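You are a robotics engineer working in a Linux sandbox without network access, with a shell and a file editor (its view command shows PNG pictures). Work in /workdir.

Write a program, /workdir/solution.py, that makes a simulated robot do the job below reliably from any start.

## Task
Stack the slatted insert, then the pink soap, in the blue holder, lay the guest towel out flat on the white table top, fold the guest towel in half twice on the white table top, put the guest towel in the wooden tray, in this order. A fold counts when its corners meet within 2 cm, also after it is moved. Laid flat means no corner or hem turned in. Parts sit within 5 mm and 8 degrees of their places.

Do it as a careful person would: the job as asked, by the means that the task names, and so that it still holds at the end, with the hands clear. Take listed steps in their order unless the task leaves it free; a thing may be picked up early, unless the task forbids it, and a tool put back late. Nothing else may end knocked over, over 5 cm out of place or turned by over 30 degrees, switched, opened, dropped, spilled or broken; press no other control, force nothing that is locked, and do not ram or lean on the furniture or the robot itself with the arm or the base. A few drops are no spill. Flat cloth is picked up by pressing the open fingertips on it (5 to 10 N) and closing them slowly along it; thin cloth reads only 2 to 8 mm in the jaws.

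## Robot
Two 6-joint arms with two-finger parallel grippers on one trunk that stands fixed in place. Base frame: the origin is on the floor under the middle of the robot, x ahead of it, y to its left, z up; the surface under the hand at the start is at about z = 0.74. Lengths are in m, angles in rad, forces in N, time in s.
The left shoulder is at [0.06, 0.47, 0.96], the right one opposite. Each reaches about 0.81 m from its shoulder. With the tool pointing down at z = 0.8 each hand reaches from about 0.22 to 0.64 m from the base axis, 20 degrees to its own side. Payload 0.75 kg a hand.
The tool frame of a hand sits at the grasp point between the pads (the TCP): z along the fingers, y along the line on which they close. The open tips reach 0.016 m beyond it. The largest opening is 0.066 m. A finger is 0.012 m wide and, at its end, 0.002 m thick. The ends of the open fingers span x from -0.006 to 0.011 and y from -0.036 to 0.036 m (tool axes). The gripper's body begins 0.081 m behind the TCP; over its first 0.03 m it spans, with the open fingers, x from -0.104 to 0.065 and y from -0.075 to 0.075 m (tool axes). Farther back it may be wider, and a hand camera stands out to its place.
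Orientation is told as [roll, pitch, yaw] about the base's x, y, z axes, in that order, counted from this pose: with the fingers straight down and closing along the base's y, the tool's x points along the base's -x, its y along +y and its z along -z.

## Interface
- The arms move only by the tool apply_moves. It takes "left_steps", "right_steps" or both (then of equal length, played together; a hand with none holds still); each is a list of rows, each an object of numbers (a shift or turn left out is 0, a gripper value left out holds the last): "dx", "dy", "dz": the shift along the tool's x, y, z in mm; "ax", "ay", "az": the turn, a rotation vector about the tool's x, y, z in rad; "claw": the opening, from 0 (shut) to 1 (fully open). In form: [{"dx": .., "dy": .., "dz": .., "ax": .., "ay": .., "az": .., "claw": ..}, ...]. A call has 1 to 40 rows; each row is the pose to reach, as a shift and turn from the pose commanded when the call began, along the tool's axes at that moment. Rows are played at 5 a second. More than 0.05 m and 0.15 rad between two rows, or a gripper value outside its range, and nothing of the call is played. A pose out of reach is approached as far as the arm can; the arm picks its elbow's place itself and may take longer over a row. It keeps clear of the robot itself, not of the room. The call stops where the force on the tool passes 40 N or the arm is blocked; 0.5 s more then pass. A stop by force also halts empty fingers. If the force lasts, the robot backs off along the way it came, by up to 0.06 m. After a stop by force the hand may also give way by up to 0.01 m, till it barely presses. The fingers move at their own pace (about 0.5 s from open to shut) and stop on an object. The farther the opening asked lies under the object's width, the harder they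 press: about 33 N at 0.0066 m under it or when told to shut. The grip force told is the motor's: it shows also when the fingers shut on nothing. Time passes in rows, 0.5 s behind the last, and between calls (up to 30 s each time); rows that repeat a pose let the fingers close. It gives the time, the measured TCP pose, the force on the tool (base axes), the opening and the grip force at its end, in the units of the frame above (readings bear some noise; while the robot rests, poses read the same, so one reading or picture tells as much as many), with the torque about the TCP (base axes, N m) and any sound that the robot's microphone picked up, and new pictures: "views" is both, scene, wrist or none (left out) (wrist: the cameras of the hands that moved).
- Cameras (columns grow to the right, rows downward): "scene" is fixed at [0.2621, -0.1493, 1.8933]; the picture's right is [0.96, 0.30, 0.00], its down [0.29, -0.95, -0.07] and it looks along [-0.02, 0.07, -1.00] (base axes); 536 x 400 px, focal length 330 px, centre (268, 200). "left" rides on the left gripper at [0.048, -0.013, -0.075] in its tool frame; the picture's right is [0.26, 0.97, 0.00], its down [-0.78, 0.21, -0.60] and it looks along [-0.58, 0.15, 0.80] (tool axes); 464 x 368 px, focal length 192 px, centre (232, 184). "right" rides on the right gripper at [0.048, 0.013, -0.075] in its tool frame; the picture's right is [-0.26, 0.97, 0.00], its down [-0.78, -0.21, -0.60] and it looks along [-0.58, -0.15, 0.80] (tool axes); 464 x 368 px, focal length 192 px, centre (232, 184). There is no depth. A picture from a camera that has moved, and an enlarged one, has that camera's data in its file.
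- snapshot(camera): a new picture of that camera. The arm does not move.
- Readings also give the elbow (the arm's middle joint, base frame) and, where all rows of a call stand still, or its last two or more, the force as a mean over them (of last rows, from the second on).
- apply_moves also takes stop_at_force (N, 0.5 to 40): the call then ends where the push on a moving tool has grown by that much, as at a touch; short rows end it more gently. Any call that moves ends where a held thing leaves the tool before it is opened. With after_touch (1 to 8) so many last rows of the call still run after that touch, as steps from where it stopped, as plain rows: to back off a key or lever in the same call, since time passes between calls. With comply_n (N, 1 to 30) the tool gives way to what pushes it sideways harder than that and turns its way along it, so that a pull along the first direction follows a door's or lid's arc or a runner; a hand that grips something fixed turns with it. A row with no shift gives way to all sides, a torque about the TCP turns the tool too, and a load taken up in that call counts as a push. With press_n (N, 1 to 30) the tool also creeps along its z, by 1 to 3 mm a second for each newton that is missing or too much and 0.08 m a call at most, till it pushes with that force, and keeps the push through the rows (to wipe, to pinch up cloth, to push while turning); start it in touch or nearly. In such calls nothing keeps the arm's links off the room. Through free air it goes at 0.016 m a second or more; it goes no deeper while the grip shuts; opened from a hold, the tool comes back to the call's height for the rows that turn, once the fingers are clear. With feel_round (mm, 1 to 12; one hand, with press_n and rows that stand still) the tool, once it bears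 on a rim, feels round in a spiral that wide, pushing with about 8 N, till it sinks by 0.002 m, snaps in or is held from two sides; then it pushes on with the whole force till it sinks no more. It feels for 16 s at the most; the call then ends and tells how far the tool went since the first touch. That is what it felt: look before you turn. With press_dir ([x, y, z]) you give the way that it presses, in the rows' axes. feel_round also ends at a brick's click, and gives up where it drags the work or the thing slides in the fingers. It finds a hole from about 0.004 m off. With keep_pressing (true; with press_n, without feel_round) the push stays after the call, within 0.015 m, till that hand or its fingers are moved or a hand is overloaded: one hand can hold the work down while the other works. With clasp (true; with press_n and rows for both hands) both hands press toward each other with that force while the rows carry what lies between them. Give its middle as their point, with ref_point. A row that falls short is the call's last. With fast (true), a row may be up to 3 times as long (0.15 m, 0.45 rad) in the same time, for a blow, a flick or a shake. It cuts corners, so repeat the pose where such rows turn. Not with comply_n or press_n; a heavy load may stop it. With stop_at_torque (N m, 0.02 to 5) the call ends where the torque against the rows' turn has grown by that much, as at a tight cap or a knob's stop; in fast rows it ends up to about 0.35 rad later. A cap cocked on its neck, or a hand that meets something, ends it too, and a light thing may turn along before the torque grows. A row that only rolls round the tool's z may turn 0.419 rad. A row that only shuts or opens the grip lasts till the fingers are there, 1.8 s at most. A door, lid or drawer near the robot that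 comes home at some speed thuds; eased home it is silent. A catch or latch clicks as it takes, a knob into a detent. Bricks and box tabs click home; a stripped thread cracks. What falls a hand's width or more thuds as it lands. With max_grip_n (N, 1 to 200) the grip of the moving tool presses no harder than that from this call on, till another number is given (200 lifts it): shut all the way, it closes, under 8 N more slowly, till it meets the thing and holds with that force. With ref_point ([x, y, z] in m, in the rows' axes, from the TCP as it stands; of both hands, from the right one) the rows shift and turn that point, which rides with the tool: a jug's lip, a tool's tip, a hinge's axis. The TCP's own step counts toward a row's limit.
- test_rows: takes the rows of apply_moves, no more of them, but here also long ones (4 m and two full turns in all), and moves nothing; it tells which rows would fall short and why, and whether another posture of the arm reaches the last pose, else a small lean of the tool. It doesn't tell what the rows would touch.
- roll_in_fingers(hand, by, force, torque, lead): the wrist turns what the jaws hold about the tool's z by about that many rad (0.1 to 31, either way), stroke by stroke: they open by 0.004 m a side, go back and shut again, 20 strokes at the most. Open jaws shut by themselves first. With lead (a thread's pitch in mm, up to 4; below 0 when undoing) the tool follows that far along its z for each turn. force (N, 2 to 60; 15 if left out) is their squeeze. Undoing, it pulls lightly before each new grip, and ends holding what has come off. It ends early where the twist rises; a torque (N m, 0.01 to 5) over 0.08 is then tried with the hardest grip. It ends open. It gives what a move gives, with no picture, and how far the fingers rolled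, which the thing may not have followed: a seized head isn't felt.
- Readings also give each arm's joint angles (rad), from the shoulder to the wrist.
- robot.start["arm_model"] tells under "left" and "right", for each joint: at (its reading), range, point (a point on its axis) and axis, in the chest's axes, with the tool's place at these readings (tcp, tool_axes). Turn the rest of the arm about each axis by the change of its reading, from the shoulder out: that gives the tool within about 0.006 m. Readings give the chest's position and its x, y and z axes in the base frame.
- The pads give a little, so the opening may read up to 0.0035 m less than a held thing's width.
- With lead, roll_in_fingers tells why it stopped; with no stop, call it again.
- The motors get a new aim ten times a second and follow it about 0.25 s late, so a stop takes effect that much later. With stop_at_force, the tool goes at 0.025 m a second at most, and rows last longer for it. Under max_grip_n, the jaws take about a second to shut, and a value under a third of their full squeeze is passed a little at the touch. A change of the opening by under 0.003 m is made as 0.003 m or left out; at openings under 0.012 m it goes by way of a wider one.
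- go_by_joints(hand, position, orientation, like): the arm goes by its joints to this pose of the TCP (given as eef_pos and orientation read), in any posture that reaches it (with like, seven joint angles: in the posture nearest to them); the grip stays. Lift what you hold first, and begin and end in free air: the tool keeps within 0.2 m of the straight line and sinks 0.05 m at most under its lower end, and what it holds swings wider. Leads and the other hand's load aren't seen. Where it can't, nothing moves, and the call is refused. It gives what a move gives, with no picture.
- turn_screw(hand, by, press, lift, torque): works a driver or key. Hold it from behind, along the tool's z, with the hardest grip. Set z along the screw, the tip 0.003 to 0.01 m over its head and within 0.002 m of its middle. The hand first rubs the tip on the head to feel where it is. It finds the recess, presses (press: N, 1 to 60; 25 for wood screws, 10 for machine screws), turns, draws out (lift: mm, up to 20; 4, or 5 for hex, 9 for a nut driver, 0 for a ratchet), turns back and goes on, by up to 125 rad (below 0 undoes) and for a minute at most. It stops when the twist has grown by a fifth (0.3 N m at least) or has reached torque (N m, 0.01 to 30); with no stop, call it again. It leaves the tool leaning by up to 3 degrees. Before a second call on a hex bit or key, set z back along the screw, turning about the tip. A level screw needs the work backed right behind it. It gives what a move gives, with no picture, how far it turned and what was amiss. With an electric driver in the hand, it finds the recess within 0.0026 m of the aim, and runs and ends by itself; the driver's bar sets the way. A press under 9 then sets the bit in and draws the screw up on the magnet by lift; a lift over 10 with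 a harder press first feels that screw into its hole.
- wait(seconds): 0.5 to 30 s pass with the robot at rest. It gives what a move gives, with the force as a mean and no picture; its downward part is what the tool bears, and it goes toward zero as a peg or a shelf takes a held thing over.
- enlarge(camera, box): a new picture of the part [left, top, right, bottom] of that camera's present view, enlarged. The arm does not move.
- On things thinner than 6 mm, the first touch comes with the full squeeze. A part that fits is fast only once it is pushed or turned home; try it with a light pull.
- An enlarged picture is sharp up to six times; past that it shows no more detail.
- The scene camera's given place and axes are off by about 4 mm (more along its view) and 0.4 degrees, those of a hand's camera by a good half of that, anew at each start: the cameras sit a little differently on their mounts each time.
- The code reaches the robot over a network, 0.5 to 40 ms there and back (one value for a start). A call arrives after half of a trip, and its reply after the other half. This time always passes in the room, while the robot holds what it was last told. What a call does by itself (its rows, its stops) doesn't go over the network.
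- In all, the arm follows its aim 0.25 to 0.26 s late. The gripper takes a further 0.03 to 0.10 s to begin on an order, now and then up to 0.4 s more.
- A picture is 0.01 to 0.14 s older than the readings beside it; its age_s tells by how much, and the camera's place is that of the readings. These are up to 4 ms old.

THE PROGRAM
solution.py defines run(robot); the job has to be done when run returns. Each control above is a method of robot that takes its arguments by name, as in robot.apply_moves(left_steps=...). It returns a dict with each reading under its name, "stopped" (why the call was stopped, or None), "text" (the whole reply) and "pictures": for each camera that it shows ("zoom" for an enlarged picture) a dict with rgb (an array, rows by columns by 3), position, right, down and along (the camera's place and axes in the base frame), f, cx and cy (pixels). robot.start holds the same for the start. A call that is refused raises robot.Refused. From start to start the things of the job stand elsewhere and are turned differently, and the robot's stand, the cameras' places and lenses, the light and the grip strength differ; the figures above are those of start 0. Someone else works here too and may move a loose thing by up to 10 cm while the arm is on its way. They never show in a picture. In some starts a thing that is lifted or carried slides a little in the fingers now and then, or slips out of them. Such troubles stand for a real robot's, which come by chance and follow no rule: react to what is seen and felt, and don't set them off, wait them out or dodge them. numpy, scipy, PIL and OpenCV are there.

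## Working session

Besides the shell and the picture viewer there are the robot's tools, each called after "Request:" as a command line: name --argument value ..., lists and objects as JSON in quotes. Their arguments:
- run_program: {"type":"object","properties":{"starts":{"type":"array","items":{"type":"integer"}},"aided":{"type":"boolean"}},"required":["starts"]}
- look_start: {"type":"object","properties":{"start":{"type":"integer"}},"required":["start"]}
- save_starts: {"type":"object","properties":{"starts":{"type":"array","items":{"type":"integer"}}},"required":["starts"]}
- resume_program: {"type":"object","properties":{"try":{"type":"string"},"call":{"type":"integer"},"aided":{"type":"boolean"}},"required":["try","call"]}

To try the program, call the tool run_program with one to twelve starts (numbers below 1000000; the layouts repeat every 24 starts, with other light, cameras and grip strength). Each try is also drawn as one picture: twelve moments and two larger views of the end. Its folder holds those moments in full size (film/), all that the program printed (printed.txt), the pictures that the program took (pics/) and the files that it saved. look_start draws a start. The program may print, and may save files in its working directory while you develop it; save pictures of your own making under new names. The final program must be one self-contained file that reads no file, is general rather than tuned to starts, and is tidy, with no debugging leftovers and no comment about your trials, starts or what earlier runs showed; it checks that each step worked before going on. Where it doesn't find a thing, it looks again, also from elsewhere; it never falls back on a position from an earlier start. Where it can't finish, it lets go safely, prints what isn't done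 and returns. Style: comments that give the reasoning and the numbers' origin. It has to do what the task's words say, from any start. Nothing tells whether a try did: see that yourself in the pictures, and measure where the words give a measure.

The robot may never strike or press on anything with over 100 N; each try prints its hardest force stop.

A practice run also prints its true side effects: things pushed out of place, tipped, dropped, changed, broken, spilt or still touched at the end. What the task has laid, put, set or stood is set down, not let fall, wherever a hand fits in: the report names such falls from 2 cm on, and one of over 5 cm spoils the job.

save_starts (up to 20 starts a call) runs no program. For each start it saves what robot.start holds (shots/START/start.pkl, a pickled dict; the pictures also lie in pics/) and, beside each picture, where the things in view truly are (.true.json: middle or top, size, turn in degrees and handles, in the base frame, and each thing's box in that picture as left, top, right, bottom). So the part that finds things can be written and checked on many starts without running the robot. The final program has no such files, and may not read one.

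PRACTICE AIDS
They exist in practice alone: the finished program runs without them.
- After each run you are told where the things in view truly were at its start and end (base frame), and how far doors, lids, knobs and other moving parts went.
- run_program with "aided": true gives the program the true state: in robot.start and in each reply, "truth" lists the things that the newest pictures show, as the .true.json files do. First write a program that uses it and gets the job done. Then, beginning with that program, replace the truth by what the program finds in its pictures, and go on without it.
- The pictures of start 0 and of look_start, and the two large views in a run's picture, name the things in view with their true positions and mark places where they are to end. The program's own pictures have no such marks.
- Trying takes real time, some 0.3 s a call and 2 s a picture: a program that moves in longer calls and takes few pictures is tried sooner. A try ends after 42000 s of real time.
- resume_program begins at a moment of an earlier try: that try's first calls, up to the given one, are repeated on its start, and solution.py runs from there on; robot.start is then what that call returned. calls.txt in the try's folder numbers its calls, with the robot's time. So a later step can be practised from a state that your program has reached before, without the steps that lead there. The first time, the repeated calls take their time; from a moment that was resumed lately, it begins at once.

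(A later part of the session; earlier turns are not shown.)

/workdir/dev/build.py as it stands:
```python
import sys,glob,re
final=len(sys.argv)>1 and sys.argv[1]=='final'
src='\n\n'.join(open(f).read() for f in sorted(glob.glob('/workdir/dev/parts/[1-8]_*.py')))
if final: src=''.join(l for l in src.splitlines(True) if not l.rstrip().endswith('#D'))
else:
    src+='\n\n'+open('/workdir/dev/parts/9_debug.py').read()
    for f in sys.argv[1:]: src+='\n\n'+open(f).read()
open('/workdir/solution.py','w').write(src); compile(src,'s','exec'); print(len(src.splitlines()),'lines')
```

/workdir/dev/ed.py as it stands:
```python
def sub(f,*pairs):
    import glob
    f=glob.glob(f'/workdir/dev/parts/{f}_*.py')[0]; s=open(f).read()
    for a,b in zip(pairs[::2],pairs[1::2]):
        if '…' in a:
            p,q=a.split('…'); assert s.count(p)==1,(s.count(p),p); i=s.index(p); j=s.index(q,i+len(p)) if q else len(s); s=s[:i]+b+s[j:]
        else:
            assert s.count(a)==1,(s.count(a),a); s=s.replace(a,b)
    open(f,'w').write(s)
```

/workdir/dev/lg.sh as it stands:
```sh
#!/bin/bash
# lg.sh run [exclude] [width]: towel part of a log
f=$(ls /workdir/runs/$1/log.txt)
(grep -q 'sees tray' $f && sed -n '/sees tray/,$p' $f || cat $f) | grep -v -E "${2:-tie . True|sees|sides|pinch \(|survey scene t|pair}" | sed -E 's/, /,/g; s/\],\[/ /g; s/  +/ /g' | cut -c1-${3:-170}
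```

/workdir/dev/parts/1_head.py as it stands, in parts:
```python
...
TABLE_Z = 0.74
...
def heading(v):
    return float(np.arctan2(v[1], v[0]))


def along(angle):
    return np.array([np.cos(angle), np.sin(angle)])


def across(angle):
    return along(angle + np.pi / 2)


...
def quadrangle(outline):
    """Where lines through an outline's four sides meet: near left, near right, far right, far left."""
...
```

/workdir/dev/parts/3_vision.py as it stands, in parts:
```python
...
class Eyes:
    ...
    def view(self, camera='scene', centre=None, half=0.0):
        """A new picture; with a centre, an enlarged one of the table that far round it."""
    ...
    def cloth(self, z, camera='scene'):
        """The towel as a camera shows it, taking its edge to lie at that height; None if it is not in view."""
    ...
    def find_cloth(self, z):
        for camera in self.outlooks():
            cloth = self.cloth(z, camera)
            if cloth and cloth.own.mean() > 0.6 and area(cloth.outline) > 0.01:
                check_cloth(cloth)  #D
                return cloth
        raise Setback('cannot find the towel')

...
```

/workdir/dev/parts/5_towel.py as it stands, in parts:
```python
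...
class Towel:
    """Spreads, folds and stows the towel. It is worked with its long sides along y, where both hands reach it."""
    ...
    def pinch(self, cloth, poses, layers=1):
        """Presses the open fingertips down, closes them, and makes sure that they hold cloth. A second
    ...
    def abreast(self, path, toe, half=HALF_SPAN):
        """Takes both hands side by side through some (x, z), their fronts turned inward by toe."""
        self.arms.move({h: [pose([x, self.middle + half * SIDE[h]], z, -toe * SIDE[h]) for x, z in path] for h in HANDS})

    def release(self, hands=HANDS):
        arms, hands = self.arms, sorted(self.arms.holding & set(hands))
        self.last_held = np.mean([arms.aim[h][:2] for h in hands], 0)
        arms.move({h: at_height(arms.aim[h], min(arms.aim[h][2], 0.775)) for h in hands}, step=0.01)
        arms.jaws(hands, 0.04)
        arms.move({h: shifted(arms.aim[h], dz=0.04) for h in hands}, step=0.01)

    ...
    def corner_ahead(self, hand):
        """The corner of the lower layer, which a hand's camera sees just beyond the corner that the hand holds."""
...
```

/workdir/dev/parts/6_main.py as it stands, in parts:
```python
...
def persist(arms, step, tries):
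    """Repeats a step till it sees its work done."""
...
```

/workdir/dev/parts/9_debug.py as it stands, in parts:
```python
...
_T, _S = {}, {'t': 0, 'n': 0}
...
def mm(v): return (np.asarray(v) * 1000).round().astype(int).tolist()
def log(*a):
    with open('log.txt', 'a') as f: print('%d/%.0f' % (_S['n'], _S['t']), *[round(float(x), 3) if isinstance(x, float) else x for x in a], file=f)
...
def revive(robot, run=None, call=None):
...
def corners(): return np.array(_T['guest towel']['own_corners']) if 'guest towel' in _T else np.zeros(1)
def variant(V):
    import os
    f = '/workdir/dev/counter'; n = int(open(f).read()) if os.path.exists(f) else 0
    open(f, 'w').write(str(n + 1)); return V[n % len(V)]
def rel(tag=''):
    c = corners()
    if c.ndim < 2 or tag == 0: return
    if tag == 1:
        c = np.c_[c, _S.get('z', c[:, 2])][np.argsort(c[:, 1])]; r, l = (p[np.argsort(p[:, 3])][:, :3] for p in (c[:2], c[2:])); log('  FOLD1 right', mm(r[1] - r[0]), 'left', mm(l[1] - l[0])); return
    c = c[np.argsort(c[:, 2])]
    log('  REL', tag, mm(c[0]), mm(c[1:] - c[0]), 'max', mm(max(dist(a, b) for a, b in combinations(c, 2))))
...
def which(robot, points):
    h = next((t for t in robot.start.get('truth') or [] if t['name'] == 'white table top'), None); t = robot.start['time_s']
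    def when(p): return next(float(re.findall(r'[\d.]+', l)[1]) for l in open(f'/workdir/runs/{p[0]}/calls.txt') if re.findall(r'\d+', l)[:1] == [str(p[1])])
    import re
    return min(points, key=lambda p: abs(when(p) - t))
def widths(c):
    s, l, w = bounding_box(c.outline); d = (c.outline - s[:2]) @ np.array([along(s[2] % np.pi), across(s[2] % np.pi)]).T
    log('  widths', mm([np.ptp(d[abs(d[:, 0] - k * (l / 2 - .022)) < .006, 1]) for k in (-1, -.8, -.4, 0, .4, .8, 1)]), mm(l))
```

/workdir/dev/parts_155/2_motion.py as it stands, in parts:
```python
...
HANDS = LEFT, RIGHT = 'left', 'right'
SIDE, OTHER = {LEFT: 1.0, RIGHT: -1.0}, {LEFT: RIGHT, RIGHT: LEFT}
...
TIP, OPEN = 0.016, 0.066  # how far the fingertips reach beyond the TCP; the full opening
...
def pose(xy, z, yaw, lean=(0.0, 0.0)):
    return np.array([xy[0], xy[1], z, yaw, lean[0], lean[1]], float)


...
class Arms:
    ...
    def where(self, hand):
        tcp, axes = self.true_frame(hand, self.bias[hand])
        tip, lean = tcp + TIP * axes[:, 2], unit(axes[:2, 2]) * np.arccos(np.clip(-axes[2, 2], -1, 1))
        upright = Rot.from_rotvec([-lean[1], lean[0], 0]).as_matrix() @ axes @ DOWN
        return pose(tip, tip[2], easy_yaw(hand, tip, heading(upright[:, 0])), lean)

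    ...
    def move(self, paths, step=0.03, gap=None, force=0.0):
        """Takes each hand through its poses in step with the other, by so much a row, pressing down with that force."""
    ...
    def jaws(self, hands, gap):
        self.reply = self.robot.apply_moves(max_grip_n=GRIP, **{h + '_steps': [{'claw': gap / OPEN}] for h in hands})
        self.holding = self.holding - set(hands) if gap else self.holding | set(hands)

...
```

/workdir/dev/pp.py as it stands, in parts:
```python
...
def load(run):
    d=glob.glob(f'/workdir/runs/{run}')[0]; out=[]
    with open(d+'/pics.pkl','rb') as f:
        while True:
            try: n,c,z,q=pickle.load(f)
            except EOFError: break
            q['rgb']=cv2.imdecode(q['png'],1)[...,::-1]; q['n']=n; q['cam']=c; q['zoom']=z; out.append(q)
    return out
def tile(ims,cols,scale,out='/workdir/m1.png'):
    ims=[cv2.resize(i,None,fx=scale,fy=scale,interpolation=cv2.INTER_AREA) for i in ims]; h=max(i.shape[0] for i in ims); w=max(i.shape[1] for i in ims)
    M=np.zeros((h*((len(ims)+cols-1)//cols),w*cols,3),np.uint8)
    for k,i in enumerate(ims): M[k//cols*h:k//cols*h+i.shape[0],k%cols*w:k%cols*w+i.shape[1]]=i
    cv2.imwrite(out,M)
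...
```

View /workdir/m1.png

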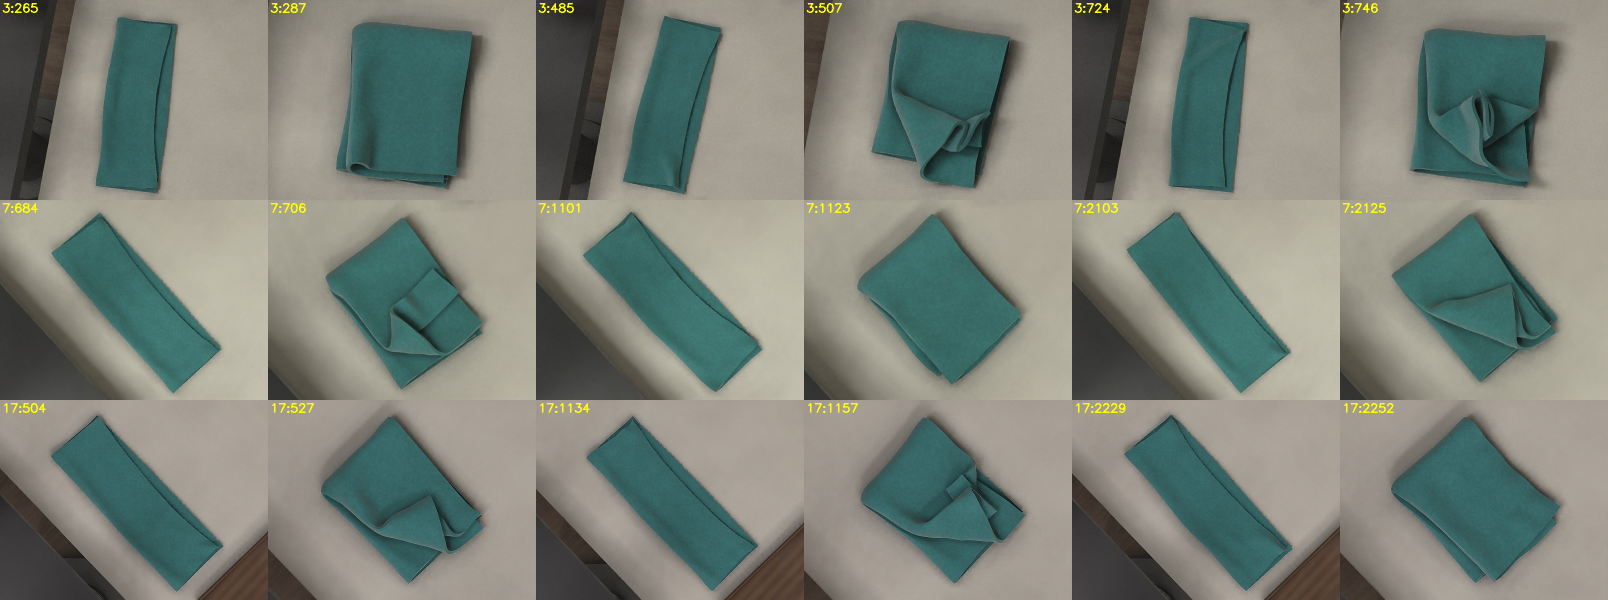

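```bash
cd /workdir; cat dev/x12.py; for d in runs/15[6-9]* runs/16[0-2]*; do echo -n "$d "; grep -E "FOLD1|REL|gaps \[[0-9]+\]$|SETB| V " $d/log.txt | sed -E 's/, /,/g; s/ +/ /g' | tr '\n' ';'; echo; done
```

```text
PTS = [('155_start1', 193), ('155_start4', 273), ('155_start14', 233), ('155_start9', 288)]
def tent(self, cloth):
    arms = self.arms; widths(cloth)
    near_left, near_right, far_right, far_left = quad = quadrangle(cloth.outline)
    middle, way = quad.mean(0), heading(near_left + far_left - near_right - far_right)
    def on_strip(ahead, z, lean=0.0):
        return pose(middle + along(way) * ahead, z, way - np.pi / 2, -along(way) * lean)
    arms.move({LEFT: shifted(on_strip(0, 0.86), dx=-0.04)}, gap=OPEN)
    self.eyes.tie_to_cloth(LEFT, cloth, middle, 0.25)
    self.pinch(cloth, {LEFT: on_strip(0, TABLE_Z + 0.006)}, layers=2)
    arms.move({LEFT: on_strip(0, 0.96)}, step=.02); self.eyes.view(LEFT); log('  hang', mm(corners() - arms.where(LEFT)[:3]))
    arms.move({LEFT: [on_strip(*s) for s in ((0, .93), (.03, .91), (.17, .89), (.22, .85, .3), (.27, .79, .7), (.29, .765, .85))]}, step=.02)
    arms.jaws([LEFT], 0.035)
    arms.move({LEFT: [on_strip(.32, .79, .85), on_strip(.34, .88, .4)]}, step=0.015)
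Towel.fold_across = tent
def run(robot):
    arms, eyes, towel, stack = revive(robot, *which(robot, PTS))
    persist(arms, towel.step, 2 - towel.folds)
    eyes.find_cloth(.755); rel(2)
runs/156_start1 220/308 FOLD1 right [34,6,15] left [-37,14,0];230/321 gaps [22];241/342 REL 2 [365,381,743] [[-7,-334,0],[34,-21,0],[4,-364,4]] max 364;
runs/157_start1 219/307 FOLD1 right [25,-14,36] left [20,-17,0];232/322 gaps [120];241/337 REL 2 [413,134,743] [[11,-13,0],[34,47,5],[25,-4,8]] max 64;247/346 REL 2 [413,134,743] [[11,-13,0],[34,46,5],[25,-5,8]] max 63;
runs/158_start9 316/455 FOLD1 right [11,0,11] left [20,-12,-3];331/471 gaps [115];340/486 REL 2 [401,146,743] [[11,-10,1],[37,53,5],[31,-5,8]] max 68;346/494 REL 2 [401,146,743] [[11,-10,1],[37,53,5],[31,-5,8]] max 68;
runs/159_start1 197/274 V (2.36,2.36,0,0.012);215/300 FOLD1 right [-1,5,28] left [-4,-10,16];224/308 FOLD1 right [-7,8,26] left [6,-14,7];
runs/160_start9 292/419 V (2.36,2.36,0,0.012);311/447 FOLD1 right [-6,8,20] left [-5,-7,11];320/455 FOLD1 right [-7,11,11] left [-17,-5,3];
runs/161_start1 197/274 V (2.36,2.36,2.0,0.012);230/311 FOLD1 right [-1,4,19] left [-1,-10,4];239/319 FOLD1 right [-8,2,26] left [16,-20,1];
runs/162_start9 292/419 V (2.36,2.36,2.0,0.012);321/454 FOLD1 right [-2,8,12] left [-4,-7,5];330/462 FOLD1 right [2,12,12] left [-3,7,5];
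```

```bash
cd /workdir; for s in 3 7 12 17; do grep -E "sides|FOLD1" runs/198_start$s/log.txt | grep -B2 FOLD1 | grep sides | awk 'NR%2==1{printf "%s ", $1}'; echo; done; grep -E "gaps \[[0-9]+\]$|FOLD1" runs/155_start{2,4,5,9,10}/log.txt | grep -A1 FOLD1 | grep gaps | awk '{printf "%s ",$3}'; echo; for s in 3 7 12 17; do grep -E "gaps \[[0-9]+, |FOLD1" runs/198_start$s/log.txt | grep -B1 FOLD1 | grep -v '^--' | paste - - | sed -E 's/, /,/g; s/[0-9]+\/[0-9]+//g; s/\s+/ /g; s/FOLD1//;s/gaps//' | tr '\n' ';'; echo; done; sed -n '/^1640/,/^1800/p' runs/198_start3/log.txt | head -0; awk -F/ '$1>1825 && $1<1870' runs/198_start3/log.txt | sed -E 's/, /,/g' | cut -c1-200 | head -30
```

```text
240/337 459/680 697/1037 978/1467 
266/394 478/726 658/1006 857/1318 1075/1640 1232/1869 1481/2273 1755/2703 2077/3244 
196/268 
478/707 1109/1650 1510/2282 1651/2492 1970/2992 2202/3340 
[55] [82] [67] [103] [57] [119] [32] [58] [38] [85] [0] [49] [59] [122] 
  [30,37]  right [2,11,2] left [-12,-7,6];  [26,30]  right [-13,10,5] left [3,-15,9];  [30,22]  right [-16,8,4] left [0,-19,4];  [26,26]  right [-8,11,13] left [11,-27,4];
  [30,27]  right [12,13,-1] left [-7,1,8];  [23,38]  right [64,-17,0] left [-6,9,1];  [34,23]  right [-11,2,9] left [-11,-7,5];  [34,27]  right [12,-10,21] left [0,-8,5];  [27,23]  right [2,16,4] left [-5,-10,14];  [49,27]  right [13,14,-4] left [10,-10,8];  [38,23]  right [5,10,2] left [5,-3,5];  [19,38]  right [-8,-2,10] left [5,-12,4];  [23,27]  right [-11,2,10] left [-1,-6,13];
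  [26,26]  right [2,10,12] left [7,-11,10];
  [27,23]  right [-11,8,13] left [0,-7,7];  [30,23]  right [-9,6,9] left [-9,-9,12];  [27,23]  right [5,17,5] left [-13,-2,10];  [34,23]  right [12,15,3] left [-5,3,6];  [30,23]  right [-3,15,6] left [-10,-8,19];  [27,23]  right [-11,9,4] left [-9,-8,11];
1833/2769 cloth 0.95 [426,133,1555] [393,277] TRUE 0.98 [[561,-60,743],[570,325,743],[304,333,743],[284,-65,743]]
1833/2769   sides [391,277,381,261] [6,6,7,6]
1833/2769   pair [305,330] [288,-60] 390 1.648 1.62 [True,True]
1833/2769   pair [567,323] [561,-54] 377 1.512 1.678 [True,True]
1835/2773   tie l True [1,1,1,-8,2,4] rest [0,0] 42
1836/2773   tie r True [0,0,0,0,-1,1] rest [0,1] 46
1843/2779   bear 2.0 [733,741] [14.8,9.8]
1844/2780   pinch ('l',[314,318,740,-891,0,0],[-3,4,-7],9.1) ('r',[299,-49,740,795,0,0],[0,-2,1],8.9)
1846/2785   gaps [30,0]
1846/2785 SETBACK the pinch did not take the cloth
1854/2793 cloth 0.951 [426,133,1557] [390,276] TRUE 0.97 [[561,-60,743],[569,326,743],[299,330,747],[285,-61,743]]
1854/2793   sides [386,274,387,265] [6,4,8,2]
1854/2793   pair [301,328] [290,-58] 386 1.535 1.686 [True,True]
1854/2793   pair [565,325] [561,-54] 379 1.503 1.679 [True,True]
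1856/2796   tie l True [0,0,1,0,2,-2] rest [0,1] 41
1857/2796   tie r True [0,0,0,1,0,0] rest [0,1] 44
1864/2803   bear 2.0 [734,741] [19.9,9.8]
1865/2804   pinch ('l',[310,316,740,-914,0,0],[-2,2,-5],6.7) ('r',[301,-47,740,804,0,0],[0,-4,1],9.7)
1867/2809   gaps [22,0]
1867/2809 SETBACK the pinch did not take the cloth
```

```bash
cd /workdir; cat > dev/x17.py <<'E'
PTS = [('198_start3', 240), ('198_start7', 266), ('198_start12', 196), ('155_start1', 193), ('155_start4', 273), ('155_start14', 233), ('155_start9', 288)]
def fold1(self, cloth, poses):
    arms, toe, half = self.arms, V['toe'], V['half']
    self.pinch(cloth, poses)
    path = [(0.225, 0.82), (0.17, 1.03), (0.30, 1.03), (0.30, 1.03), (0.29, 1.0), (0.26, 0.985), (0.15, 0.98), (0.10, 0.93), (0.08, 0.90)]
    self.abreast([(self.near + x, z) for x, z in path], toe, half)
    for stages in ([(-0.118, 0.89), (-0.108, 0.85), (-0.07, 0.82), (-0.05, 0.80)], [(-0.025, 0.775), (V['dx'], 0.756)]):
        lower = {h: self.corner_ahead(h) for h in HANDS}
        log('  lower', mm(list(lower.values())), mm(corners())); _S['z'] = corners()[..., -1]
        middle = (lower[LEFT][1] + lower[RIGHT][1]) / 2 + V['dy']
        arms.move({h: [pose([lower[h][0] + x, middle + half * SIDE[h]], z, -toe * SIDE[h]) for x, z in stages] for h in HANDS}, step=0.015)
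    for h in HANDS: self.eyes.view(h)
    rel(1); log('NOTE span', mm([(arms.where(h) - arms.aim[h])[:2] for h in HANDS]))
    self.release()
def fold2(self, cloth):
    arms = self.arms; widths(cloth)
    near_left, near_right, far_right, far_left = quadrangle(cloth.outline)
    left, right = (near_left + far_left) / 2, (near_right + far_right) / 2
    way = heading(right - left)
    def on_strip(end, ahead, z, pitch): return pose(end + along(way) * ahead + across(way) * .006, z, way, along(way) * pitch)
    self.pinch(cloth, {LEFT: on_strip(left, V['depth'], TABLE_Z + 0.006, .8)}, layers=2)
    way, right = -np.pi / 2, np.array([0.39, 0.11])
    arms.move({LEFT: [on_strip(left, -0.03, 0.78, .7), on_strip(right, -0.34, 0.86, 0.4)]})
    drawn = self.eyes.cloth(cloth.z)
    near_left, near_right, far_right, far_left = quadrangle(drawn.outline[drawn.outline[:, 1] < drawn.outline[:, 1].min() + 0.12])
    right, way = (near_right + far_right) / 2, heading(far_right - near_right) - np.pi / 2
    arms.move({LEFT: [on_strip(right, *stage) for stage in ((-0.30, 0.88, 0.3), (-0.20, 0.89, -0.2), (-0.12, 0.86, -0.5), (-V['short'], .79, -0.65))]})
    arms.jaws([LEFT], OPEN)
    arms.move({LEFT: on_strip(right, 0, .84, -0.45)}, step=0.01)
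    arms.move({LEFT: on_strip(right, -0.03, 0.92, 0.0)})
Towel.fold_lengthwise, Towel.fold_across = fold1, fold2
_lf = lies_folded
def lies_folded(c, n): return True
V = dict(toe=1.9, half=.185, dx=-.005, dy=0, depth=.018, short=.036)
def run(robot):
    arms, eyes, towel, stack = revive(robot, *which(robot, PTS)); towel.attempts = 0
    v = variant(VS); V.update(v); log('VAR', v)
    persist(arms, towel.step, 2 - towel.folds); c = eyes.find_cloth(.752); rel(towel.folds)
VS = [dict(half=.192)]
E
cat > dev/lo.sh <<'E'
#!/bin/bash
cd /workdir; for d in $(ls runs | tail -$1); do echo -n "${d/_start/s} "; dev/lg.sh $d "survey|sees|peek|cloth|sides|tie|bear|pinch \(|extent|creep| low | end |lower|${2:-zzz}" 110 | cut -d' ' -f2- | tr '\n' ';' | sed -E "s/REL 2 \[[-0-9,]+\]/Q/g; s/FOLD1 right/F/g; s/ left//g; s/['{}]//g; s/: /=/g"; echo; done
E
python3 dev/build.py dev/x17.py; echo 0 > dev/counter
```

```text
1498 lines
```

Request:
resume_program --try "198_start3" --call 240 --aided true

```text
start 3: the program crashed; ended at 338 s after 2 calls; force stops 0; side effects: none; picture: runs/199_start3/film.png
truly, at the start (base frame, m): soap holder middle [0.629, 0.221, 0.748], turned -28.0 degrees; slatted insert middle [0.513, 0.506, 0.748], turned 166.0 degrees; guest soap middle [0.664, 0.379, 0.753], turned 119.0 degrees; guest towel middle [0.306, 0.349, 0.761], its own corners [[0.305, 0.44, 0.743], [0.262, 0.318, 0.743], [0.317, 0.212, 0.743], [0.381, 0.451, 0.743]], 28% lying open; white table top top [0.57, 0.03, 0.74], turned -90.0 degrees; towel tray top [0.564, -0.248, 0.746], turned -107.0 degrees; wooden tray middle [0.564, -0.248, 0.751], turned -107.0 degrees
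truly, at the end (base frame, m): soap holder middle [0.583, 0.459, 0.748], turned -29.0 degrees; slatted insert middle [0.583, 0.46, 0.754], turned 151.0 degrees; guest soap middle [0.582, 0.458, 0.776], turned 151.0 degrees; guest towel middle [0.395, 0.121, 0.743], its own corners [[0.254, -0.073, 0.743], [0.256, 0.318, 0.743], [0.528, 0.318, 0.743], [0.528, -0.08, 0.743]], 99% lying open; white table top top [0.57, 0.03, 0.74], turned -90.0 degrees; towel tray top [0.564, -0.248, 0.746], turned -107.0 degrees
Traceback (most recent call last):
  File "solution.py", line 1495, in run
    arms, eyes, towel, stack = revive(robot, *which(robot, PTS)); towel.attempts = 0
                               ~~~~~~^^^^^^^^^^^^^^^^^^^^^^^^^^^
  File "solution.py", line 1430, in revive
    n, a, objs = _pk.load(f)
                 ~~~~~~~~^^^
EOFError: Ran out of input
```

Request:
resume_program --try "198_start7" --call 266 --aided true

```text
start 7: the program crashed; ended at 395 s after 2 calls; force stops 0; side effects: none; picture: runs/200_start7/film.png
truly, at the start (base frame, m): soap holder middle [0.51, 0.126, 0.748], turned -113.0 degrees; slatted insert middle [0.615, 0.162, 0.748], turned -1.0 degrees; guest soap middle [0.469, 0.008, 0.753], turned 121.0 degrees; guest towel middle [0.325, 0.185, 0.759], its own corners [[0.309, 0.287, 0.743], [0.281, 0.156, 0.743], [0.277, 0.086, 0.769], [0.388, 0.304, 0.743]], 32% lying open; white table top top [0.52, -0.12, 0.74], turned -90.0 degrees; towel tray top [0.466, -0.482, 0.746], turned -93.0 degrees
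truly, at the end (base frame, m): soap holder middle [0.57, 0.329, 0.748], turned -135.0 degrees; slatted insert middle [0.571, 0.327, 0.754], turned 45.0 degrees; guest soap middle [0.571, 0.327, 0.776], turned 44.0 degrees; guest towel middle [0.396, 0.006, 0.743], its own corners [[0.271, -0.199, 0.743], [0.253, 0.199, 0.744], [0.527, 0.207, 0.749], [0.544, -0.182, 0.743]], 99% lying open; white table top top [0.52, -0.12, 0.74], turned -90.0 degrees; towel tray top [0.466, -0.482, 0.746], turned -93.0 degrees
Traceback (most recent call last):
  File "solution.py", line 1495, in run
    arms, eyes, towel, stack = revive(robot, *which(robot, PTS)); towel.attempts = 0
                               ~~~~~~^^^^^^^^^^^^^^^^^^^^^^^^^^^
  File "solution.py", line 1430, in revive
    n, a, objs = _pk.load(f)
                 ~~~~~~~~^^^
EOFError: Ran out of input
```

```bash
cd /workdir; dev/lo.sh 2; cat dev/last.sh dev/lz.sh
```

```text
199s3 
200s7 
#!/bin/bash
# last.sh n cols scale [exclude]: logs + wrist/zoom pictures of the last n runs
cd /workdir; for d in $(ls runs | tail -$1); do echo -n "$d "; dev/lg.sh $d "${4:-cloth|tie . True|sides|survey}"; done
python3 - $@ <<'F'
import sys,os; sys.path.insert(0,'/workdir/dev'); from pp import *
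ims=[]
for r in sorted(os.listdir('runs'))[-int(sys.argv[1]):]:
    ims+=[cv2.resize(bgr(q,r[:3]+' '),(400,330)) for q in load(r) if q['cam']!='scene' or q['zoom']][int(os.environ.get('SK',0)):]
tile(ims,int(sys.argv[2]),float(sys.argv[3]))
F
#!/bin/bash
# lz.sh n cols scale [exclude] [skip]: logs + scene zooms of the last n runs
cd /workdir; for d in $(ls runs | tail -$1); do echo -n "$d "; dev/lg.sh $d "${4:-cloth|tie . True|sides|survey|bear|pinch \(|lower|extent| V }" | cut -d' ' -f2- | tr '\n' ';'; echo; done
python3 - $1 $2 $3 ${5:-1} <<'F'
import sys,os; sys.path.insert(0,'/workdir/dev'); from pp import *
ims=[]
for r in sorted(os.listdir('runs'))[-int(sys.argv[1]):]:
    ims+=[cv2.resize(bgr(q,r[:3]+' '),(400,400)) for q in load(r) if q['cam']=='scene' and q['zoom']][int(sys.argv[4]):]
tile(ims,int(sys.argv[2]),float(sys.argv[3]))
Fls: cannot access '/workdir/runs/199_start3/log.txt': No such file or directory
ls: cannot access '/workdir/runs/200_start7/log.txt': No such file or directory
```

```bash
cd /workdir; python3 - <<'E'
import sys; sys.path.insert(0,'dev')
from ed import sub
sub(9,'if n == call: break','if n in (call - 1, call): break')
E
python3 dev/build.py dev/x17.py; echo 0 > dev/counter
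```

```text
1498 lines
```

Request:
resume_program --try "198_start3" --call 240 --aided true

```text
start 3: the program ran to its end; ended at 405 s after 53 calls; force stops 0; side effects: none; picture: runs/201_start3/film.png
truly, at the start (base frame, m): soap holder middle [0.629, 0.221, 0.748], turned -28.0 degrees; slatted insert middle [0.513, 0.506, 0.748], turned 166.0 degrees; guest soap middle [0.664, 0.379, 0.753], turned 119.0 degrees; guest towel middle [0.306, 0.349, 0.761], its own corners [[0.305, 0.44, 0.743], [0.262, 0.318, 0.743], [0.317, 0.212, 0.743], [0.381, 0.451, 0.743]], 28% lying open; white table top top [0.57, 0.03, 0.74], turned -90.0 degrees; towel tray top [0.564, -0.248, 0.746], turned -107.0 degrees; wooden tray middle [0.564, -0.248, 0.751], turned -107.0 degrees
truly, at the end (base frame, m): soap holder middle [0.583, 0.459, 0.748], turned -29.0 degrees; slatted insert middle [0.583, 0.46, 0.754], turned 151.0 degrees; guest soap middle [0.582, 0.458, 0.776], turned 151.0 degrees; guest towel middle [0.392, 0.2, 0.754], its own corners [[0.452, 0.097, 0.745], [0.437, 0.104, 0.766], [0.446, 0.098, 0.756], [0.45, 0.101, 0.752]], 26% lying open; white table top top [0.57, 0.03, 0.74], turned -90.0 degrees; towel tray top [0.564, -0.248, 0.746], turned -107.0 degrees
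```

Request:
resume_program --try "198_start7" --call 266 --aided true

```text
start 7: the program ran to its end; ended at 463 s after 56 calls; force stops 0; side effects: none; picture: runs/202_start7/film.png
truly, at the start (base frame, m): soap holder middle [0.51, 0.126, 0.748], turned -113.0 degrees; slatted insert middle [0.615, 0.162, 0.748], turned -1.0 degrees; guest soap middle [0.469, 0.008, 0.753], turned 121.0 degrees; guest towel middle [0.325, 0.185, 0.759], its own corners [[0.309, 0.287, 0.743], [0.281, 0.156, 0.743], [0.277, 0.086, 0.769], [0.388, 0.304, 0.743]], 32% lying open; white table top top [0.52, -0.12, 0.74], turned -90.0 degrees; towel tray top [0.466, -0.482, 0.746], turned -93.0 degrees
truly, at the end (base frame, m): soap holder middle [0.57, 0.329, 0.748], turned -135.0 degrees; slatted insert middle [0.571, 0.327, 0.754], turned 45.0 degrees; guest soap middle [0.571, 0.327, 0.776], turned 44.0 degrees; guest towel middle [0.379, 0.216, 0.753], its own corners [[0.425, 0.117, 0.744], [0.451, 0.128, 0.76], [0.456, 0.121, 0.75], [0.439, 0.125, 0.746]], 28% lying open; white table top top [0.52, -0.12, 0.74], turned -90.0 degrees; towel tray top [0.466, -0.482, 0.746], turned -93.0 degrees
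```

```bash
cd /workdir; dev/lo.sh 2; cat > dev/lv.py <<'E'
"lv.py n cols scale idx,idx : chosen wrist/zoom pictures of the last n runs"
import sys,os; sys.path.insert(0,'/workdir/dev'); from pp import *
ims=[]
for r in sorted(os.listdir('/workdir/runs'))[-int(sys.argv[1]):]:
    P=[q for q in load(r) if q['cam']!='scene' or q['zoom']]
    ims+=[cv2.resize(bgr(P[min(int(i),len(P)-1)],r[:3]+' '),(400,350)) for i in sys.argv[4].split(',')]
tile(ims,int(sys.argv[2]),float(sys.argv[3]))
E
python3 dev/lv.py 2 5 .7 3,5,7,9,-1
```

```text
201s3 VAR half=0.192;gaps [30,26];F [-12,-2,11] [-4,-1,12];NOTE span [[1,-2 -1,1]];F [-2,4,6] [-3,-1,6];widths [136,137,138,138,138,136,136] 396;gaps [118];Q [[-2,4,7 -6,1,11 -15,7,21]] max 17;
202s7 VAR half=0.192;gaps [30,27];F [-5,3,15] [-1,2,19];NOTE span [[0,-3 1,3]];F [12,10,0] [-1,0,8];widths [135,136,138,138,138,137,133] 399;gaps [72];Q [[14,8,2 31,4,6 26,11,16]] max 31;
```

View /workdir/m1.png

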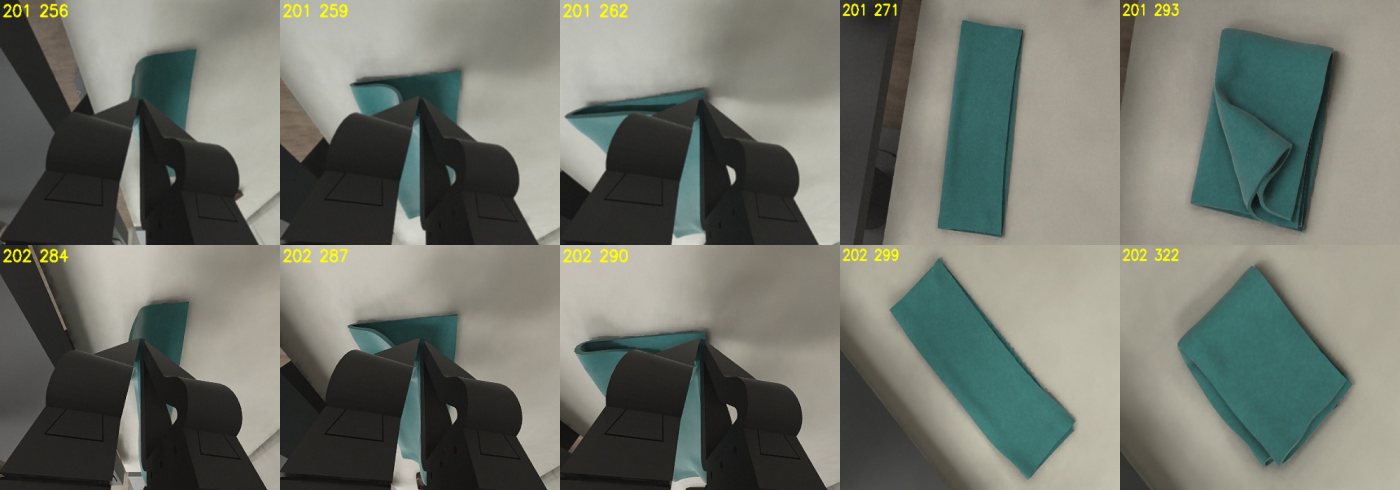

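```bash
cd /workdir; ls -d runs/04[89]* runs/050*; tail -32 runs/050_start3/solution.py | cut -c1-220; ls runs/050_start3/pics runs/049_start3/pics runs/048_start3/pics | grep -v json | tr '\n' ' '
```

```text
runs/048_start3
runs/049_start3
runs/050_start3
import sys; sys.path.insert(0,'/workdir/dev')
from dbg import *
def run(robot):
    a=Arms(robot); d=D(a); L,R='left','right'
    for h in HANDS: a.sync(h)
    op,f,tilt=variant([(.056,8,0),(.056,8,.6),(.044,8,.6)]); dep=.006+op/2; s0=.006+op
    def rep(t):
        C=quiet(d); print(t,mm(C-C[0]),mm(C[0]),a.gap(L),d.truth['guest towel']['top_z']); return View(d.zoom)
    Q=by_place(quadrangle(rep('start').outlines('towel',.747)[0])); print(mm(Q))
    e0,e1=(Q[1]+Q[2])/2,(Q[0]+Q[3])/2; u=unit(e1-e0); n=np.array([u[1],-u[0]]); Ln=dist(e0,e1); yaw=heading(n)
    def crease(v):
        o=np.vstack(v.outlines('towel',.757)[:2])-(e0+e1)/2; o=o[(abs(o@n)<.055)&(o@u<.04)]
        o=o[o@u<np.percentile(o@u,10)+.012]
        p,t=fit_line(np.c_[o@n,o@u]); print('   crease at %.1f angle %.1f span'%((p[1]-p[0]*t[1]/t[0])*1000,np.degrees(t[1]/t[0])),mm(np.ptp(o@n)))
    at=lambda s,z,t,k=0:pose(e0+u*s+n*.008,z,yaw,-u*t+n*k)
    pinch(d,{L:at(dep,.746,0,.2)},op=op,f=f,grip=15)
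    rep('shut')
    a.move({L:[at(dep+.01,.785,0,.2),at(s0+.02,.83,0,.15),at(.14,.85,.1),at(.19,.845,tilt/2),at(Ln-s0-.07,.82,tilt),at(Ln-s0-.04,.785,tilt)]},views='wrist')
    crease(rep('held'))
    a.jaws([L],.05,1); a.move({L:shifted(a.aim[L],*(u*.07),.045)},step=.01); park(a,[L])
    v=rep('end'); crease(v); print(mm(bounding_box(v.outlines('towel',.755)[0])[1:3]))
runs/048_start3/pics: 165_zoom.png 166_scene.png 169_zoom.png 177_zoom.png 178_left.png 179_zoom.png 183_zoom.png  runs/049_start3/pics: 165_zoom.png 166_scene.png 169_zoom.png 177_zoom.png 178_left.png 179_zoom.png 183_zoom.png  runs/050_start3/pics: 165_zoom.png 166_scene.png 169_zoom.png 177_zoom.png 178_left.png 179_zoom.png 183_zoom.png 
```

```bash
cd /workdir; python3 - <<'E'
import sys; sys.path.insert(0,'dev'); from pp import *
tile([cv2.resize(cv2.imread(f'runs/{r}_start3/pics/{n}.png'),(400,330)) for r in ('048','049','050') for n in ('177_zoom','178_left','179_zoom','183_zoom')],4,.8)
E
cat runs/04[89]_start3/printed.txt runs/050_start3/printed.txt | grep -E "shut|end" | cut -c1-150
```

```text
shut [[0, 0, 0], [-19, -378, 16], [-17, -385, 20], [5, -4, 7]] [465, 311, 743] 0.0104 0.776
end [[0, 0, 0], [-13, -106, 45], [-1, -78, 40], [4, -4, 8]] [467, 311, 743] 0.05 0.789
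shut [[0, 0, 0], [-19, -378, 16], [-17, -385, 20], [5, -4, 7]] [465, 311, 743] 0.0104 0.776
end [[0, 0, 0], [-31, -139, 28], [-9, -19, 24], [4, -4, 8]] [466, 310, 743] 0.0496 0.8
shut [[0, 0, 0], [-6, -384, 5], [-14, -388, 4], [5, -4, 8]] [465, 317, 743] 0.0048 0.769
end [[0, 0, 0], [22, -210, 0], [-9, -32, 29], [5, -5, 8]] [465, 318, 743] 0.0503 0.798
```

View /workdir/m1.png

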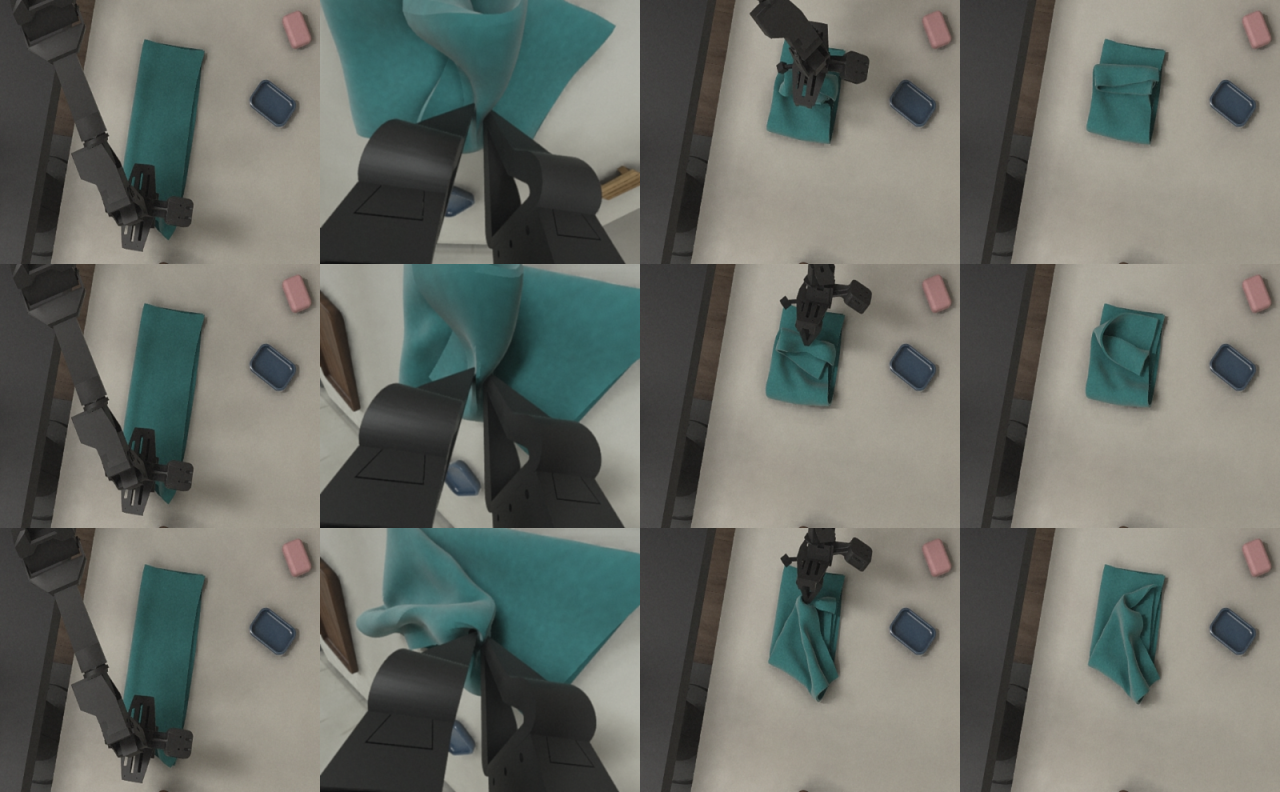

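```bash
cd /workdir; cat > dev/x18.py <<'E'
PTS = [('201_start3', 271), ('202_start7', 299), ('155_start10', 234), ('155_start5', 231), ('155_start9', 616)]
def fold2(self, cloth):
    arms = self.arms
    near_left, near_right, far_right, far_left = quadrangle(cloth.outline)
    left, right = far_left, far_right
    way = heading(right - left)
    def on_strip(end, ahead, z, pitch, tw=0, out=0, roll=0): return pose(end + along(way) * ahead - across(way) * (V['side'] - out), z, way + tw, along(way) * pitch + across(way) * roll)
    self.pinch(cloth, {LEFT: on_strip(left, V['depth'], TABLE_Z + 0.006, .8)}, layers=2)
    self.eyes.view(LEFT)
    way, right = -np.pi / 2, np.array([0.39 + .068, 0.11])
    arms.move({LEFT: [on_strip(left, -0.03, 0.78, .7), on_strip(right, -0.34, 0.86, 0.4)]})
    drawn = self.eyes.cloth(cloth.z)
    near_left, near_right, far_right, far_left = quadrangle(drawn.outline[drawn.outline[:, 1] < drawn.outline[:, 1].min() + 0.12])
    right, way = far_right, heading(far_right - near_right) - np.pi / 2
    tw, out = V['tw'], V['out']
    arms.move({LEFT: [on_strip(right, *stage) for stage in ((-0.30, 0.88, 0.3, tw / 2), (-0.20, 0.89, -0.2, tw, out))]})
    self.eyes.view(LEFT)
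    arms.move({LEFT: [on_strip(right, *stage) for stage in ((-0.12, 0.86, -0.5, tw, out), (-V['short'], V['z'], -0.65, tw, out))]})
    self.eyes.view(LEFT); rel(2)
    arms.jaws([LEFT], OPEN)
    self.eyes.view(LEFT)
    arms.move({LEFT: on_strip(right, 0, .84, -0.45, tw, out)}, step=0.01)
    arms.move({LEFT: on_strip(right, -0.03, 0.92, 0.0)})
Towel.fold_across = fold2
def lies_folded(c, n): return True
V = dict(side=.061, depth=.018, short=.036, tw=0, out=0, z=.79)
def run(robot):
    arms, eyes, towel, stack = revive(robot, *which(robot, PTS)); towel.attempts = 0
    v = variant(VS); V.update(v); log('VAR', v)
    persist(arms, towel.step, 1); c = eyes.find_cloth(.752); rel(towel.folds)
VS = [dict(side=.033), dict(side=.033, tw=.8)]
E
python3 dev/build.py dev/x18.py; echo 0 > dev/counter; sed -n '271,272p' runs/201_start3/calls.txt | cut -c1-100
```

```text
1490 lines
271 375.0 s enlarge
272 378.8 s apply_moves
```

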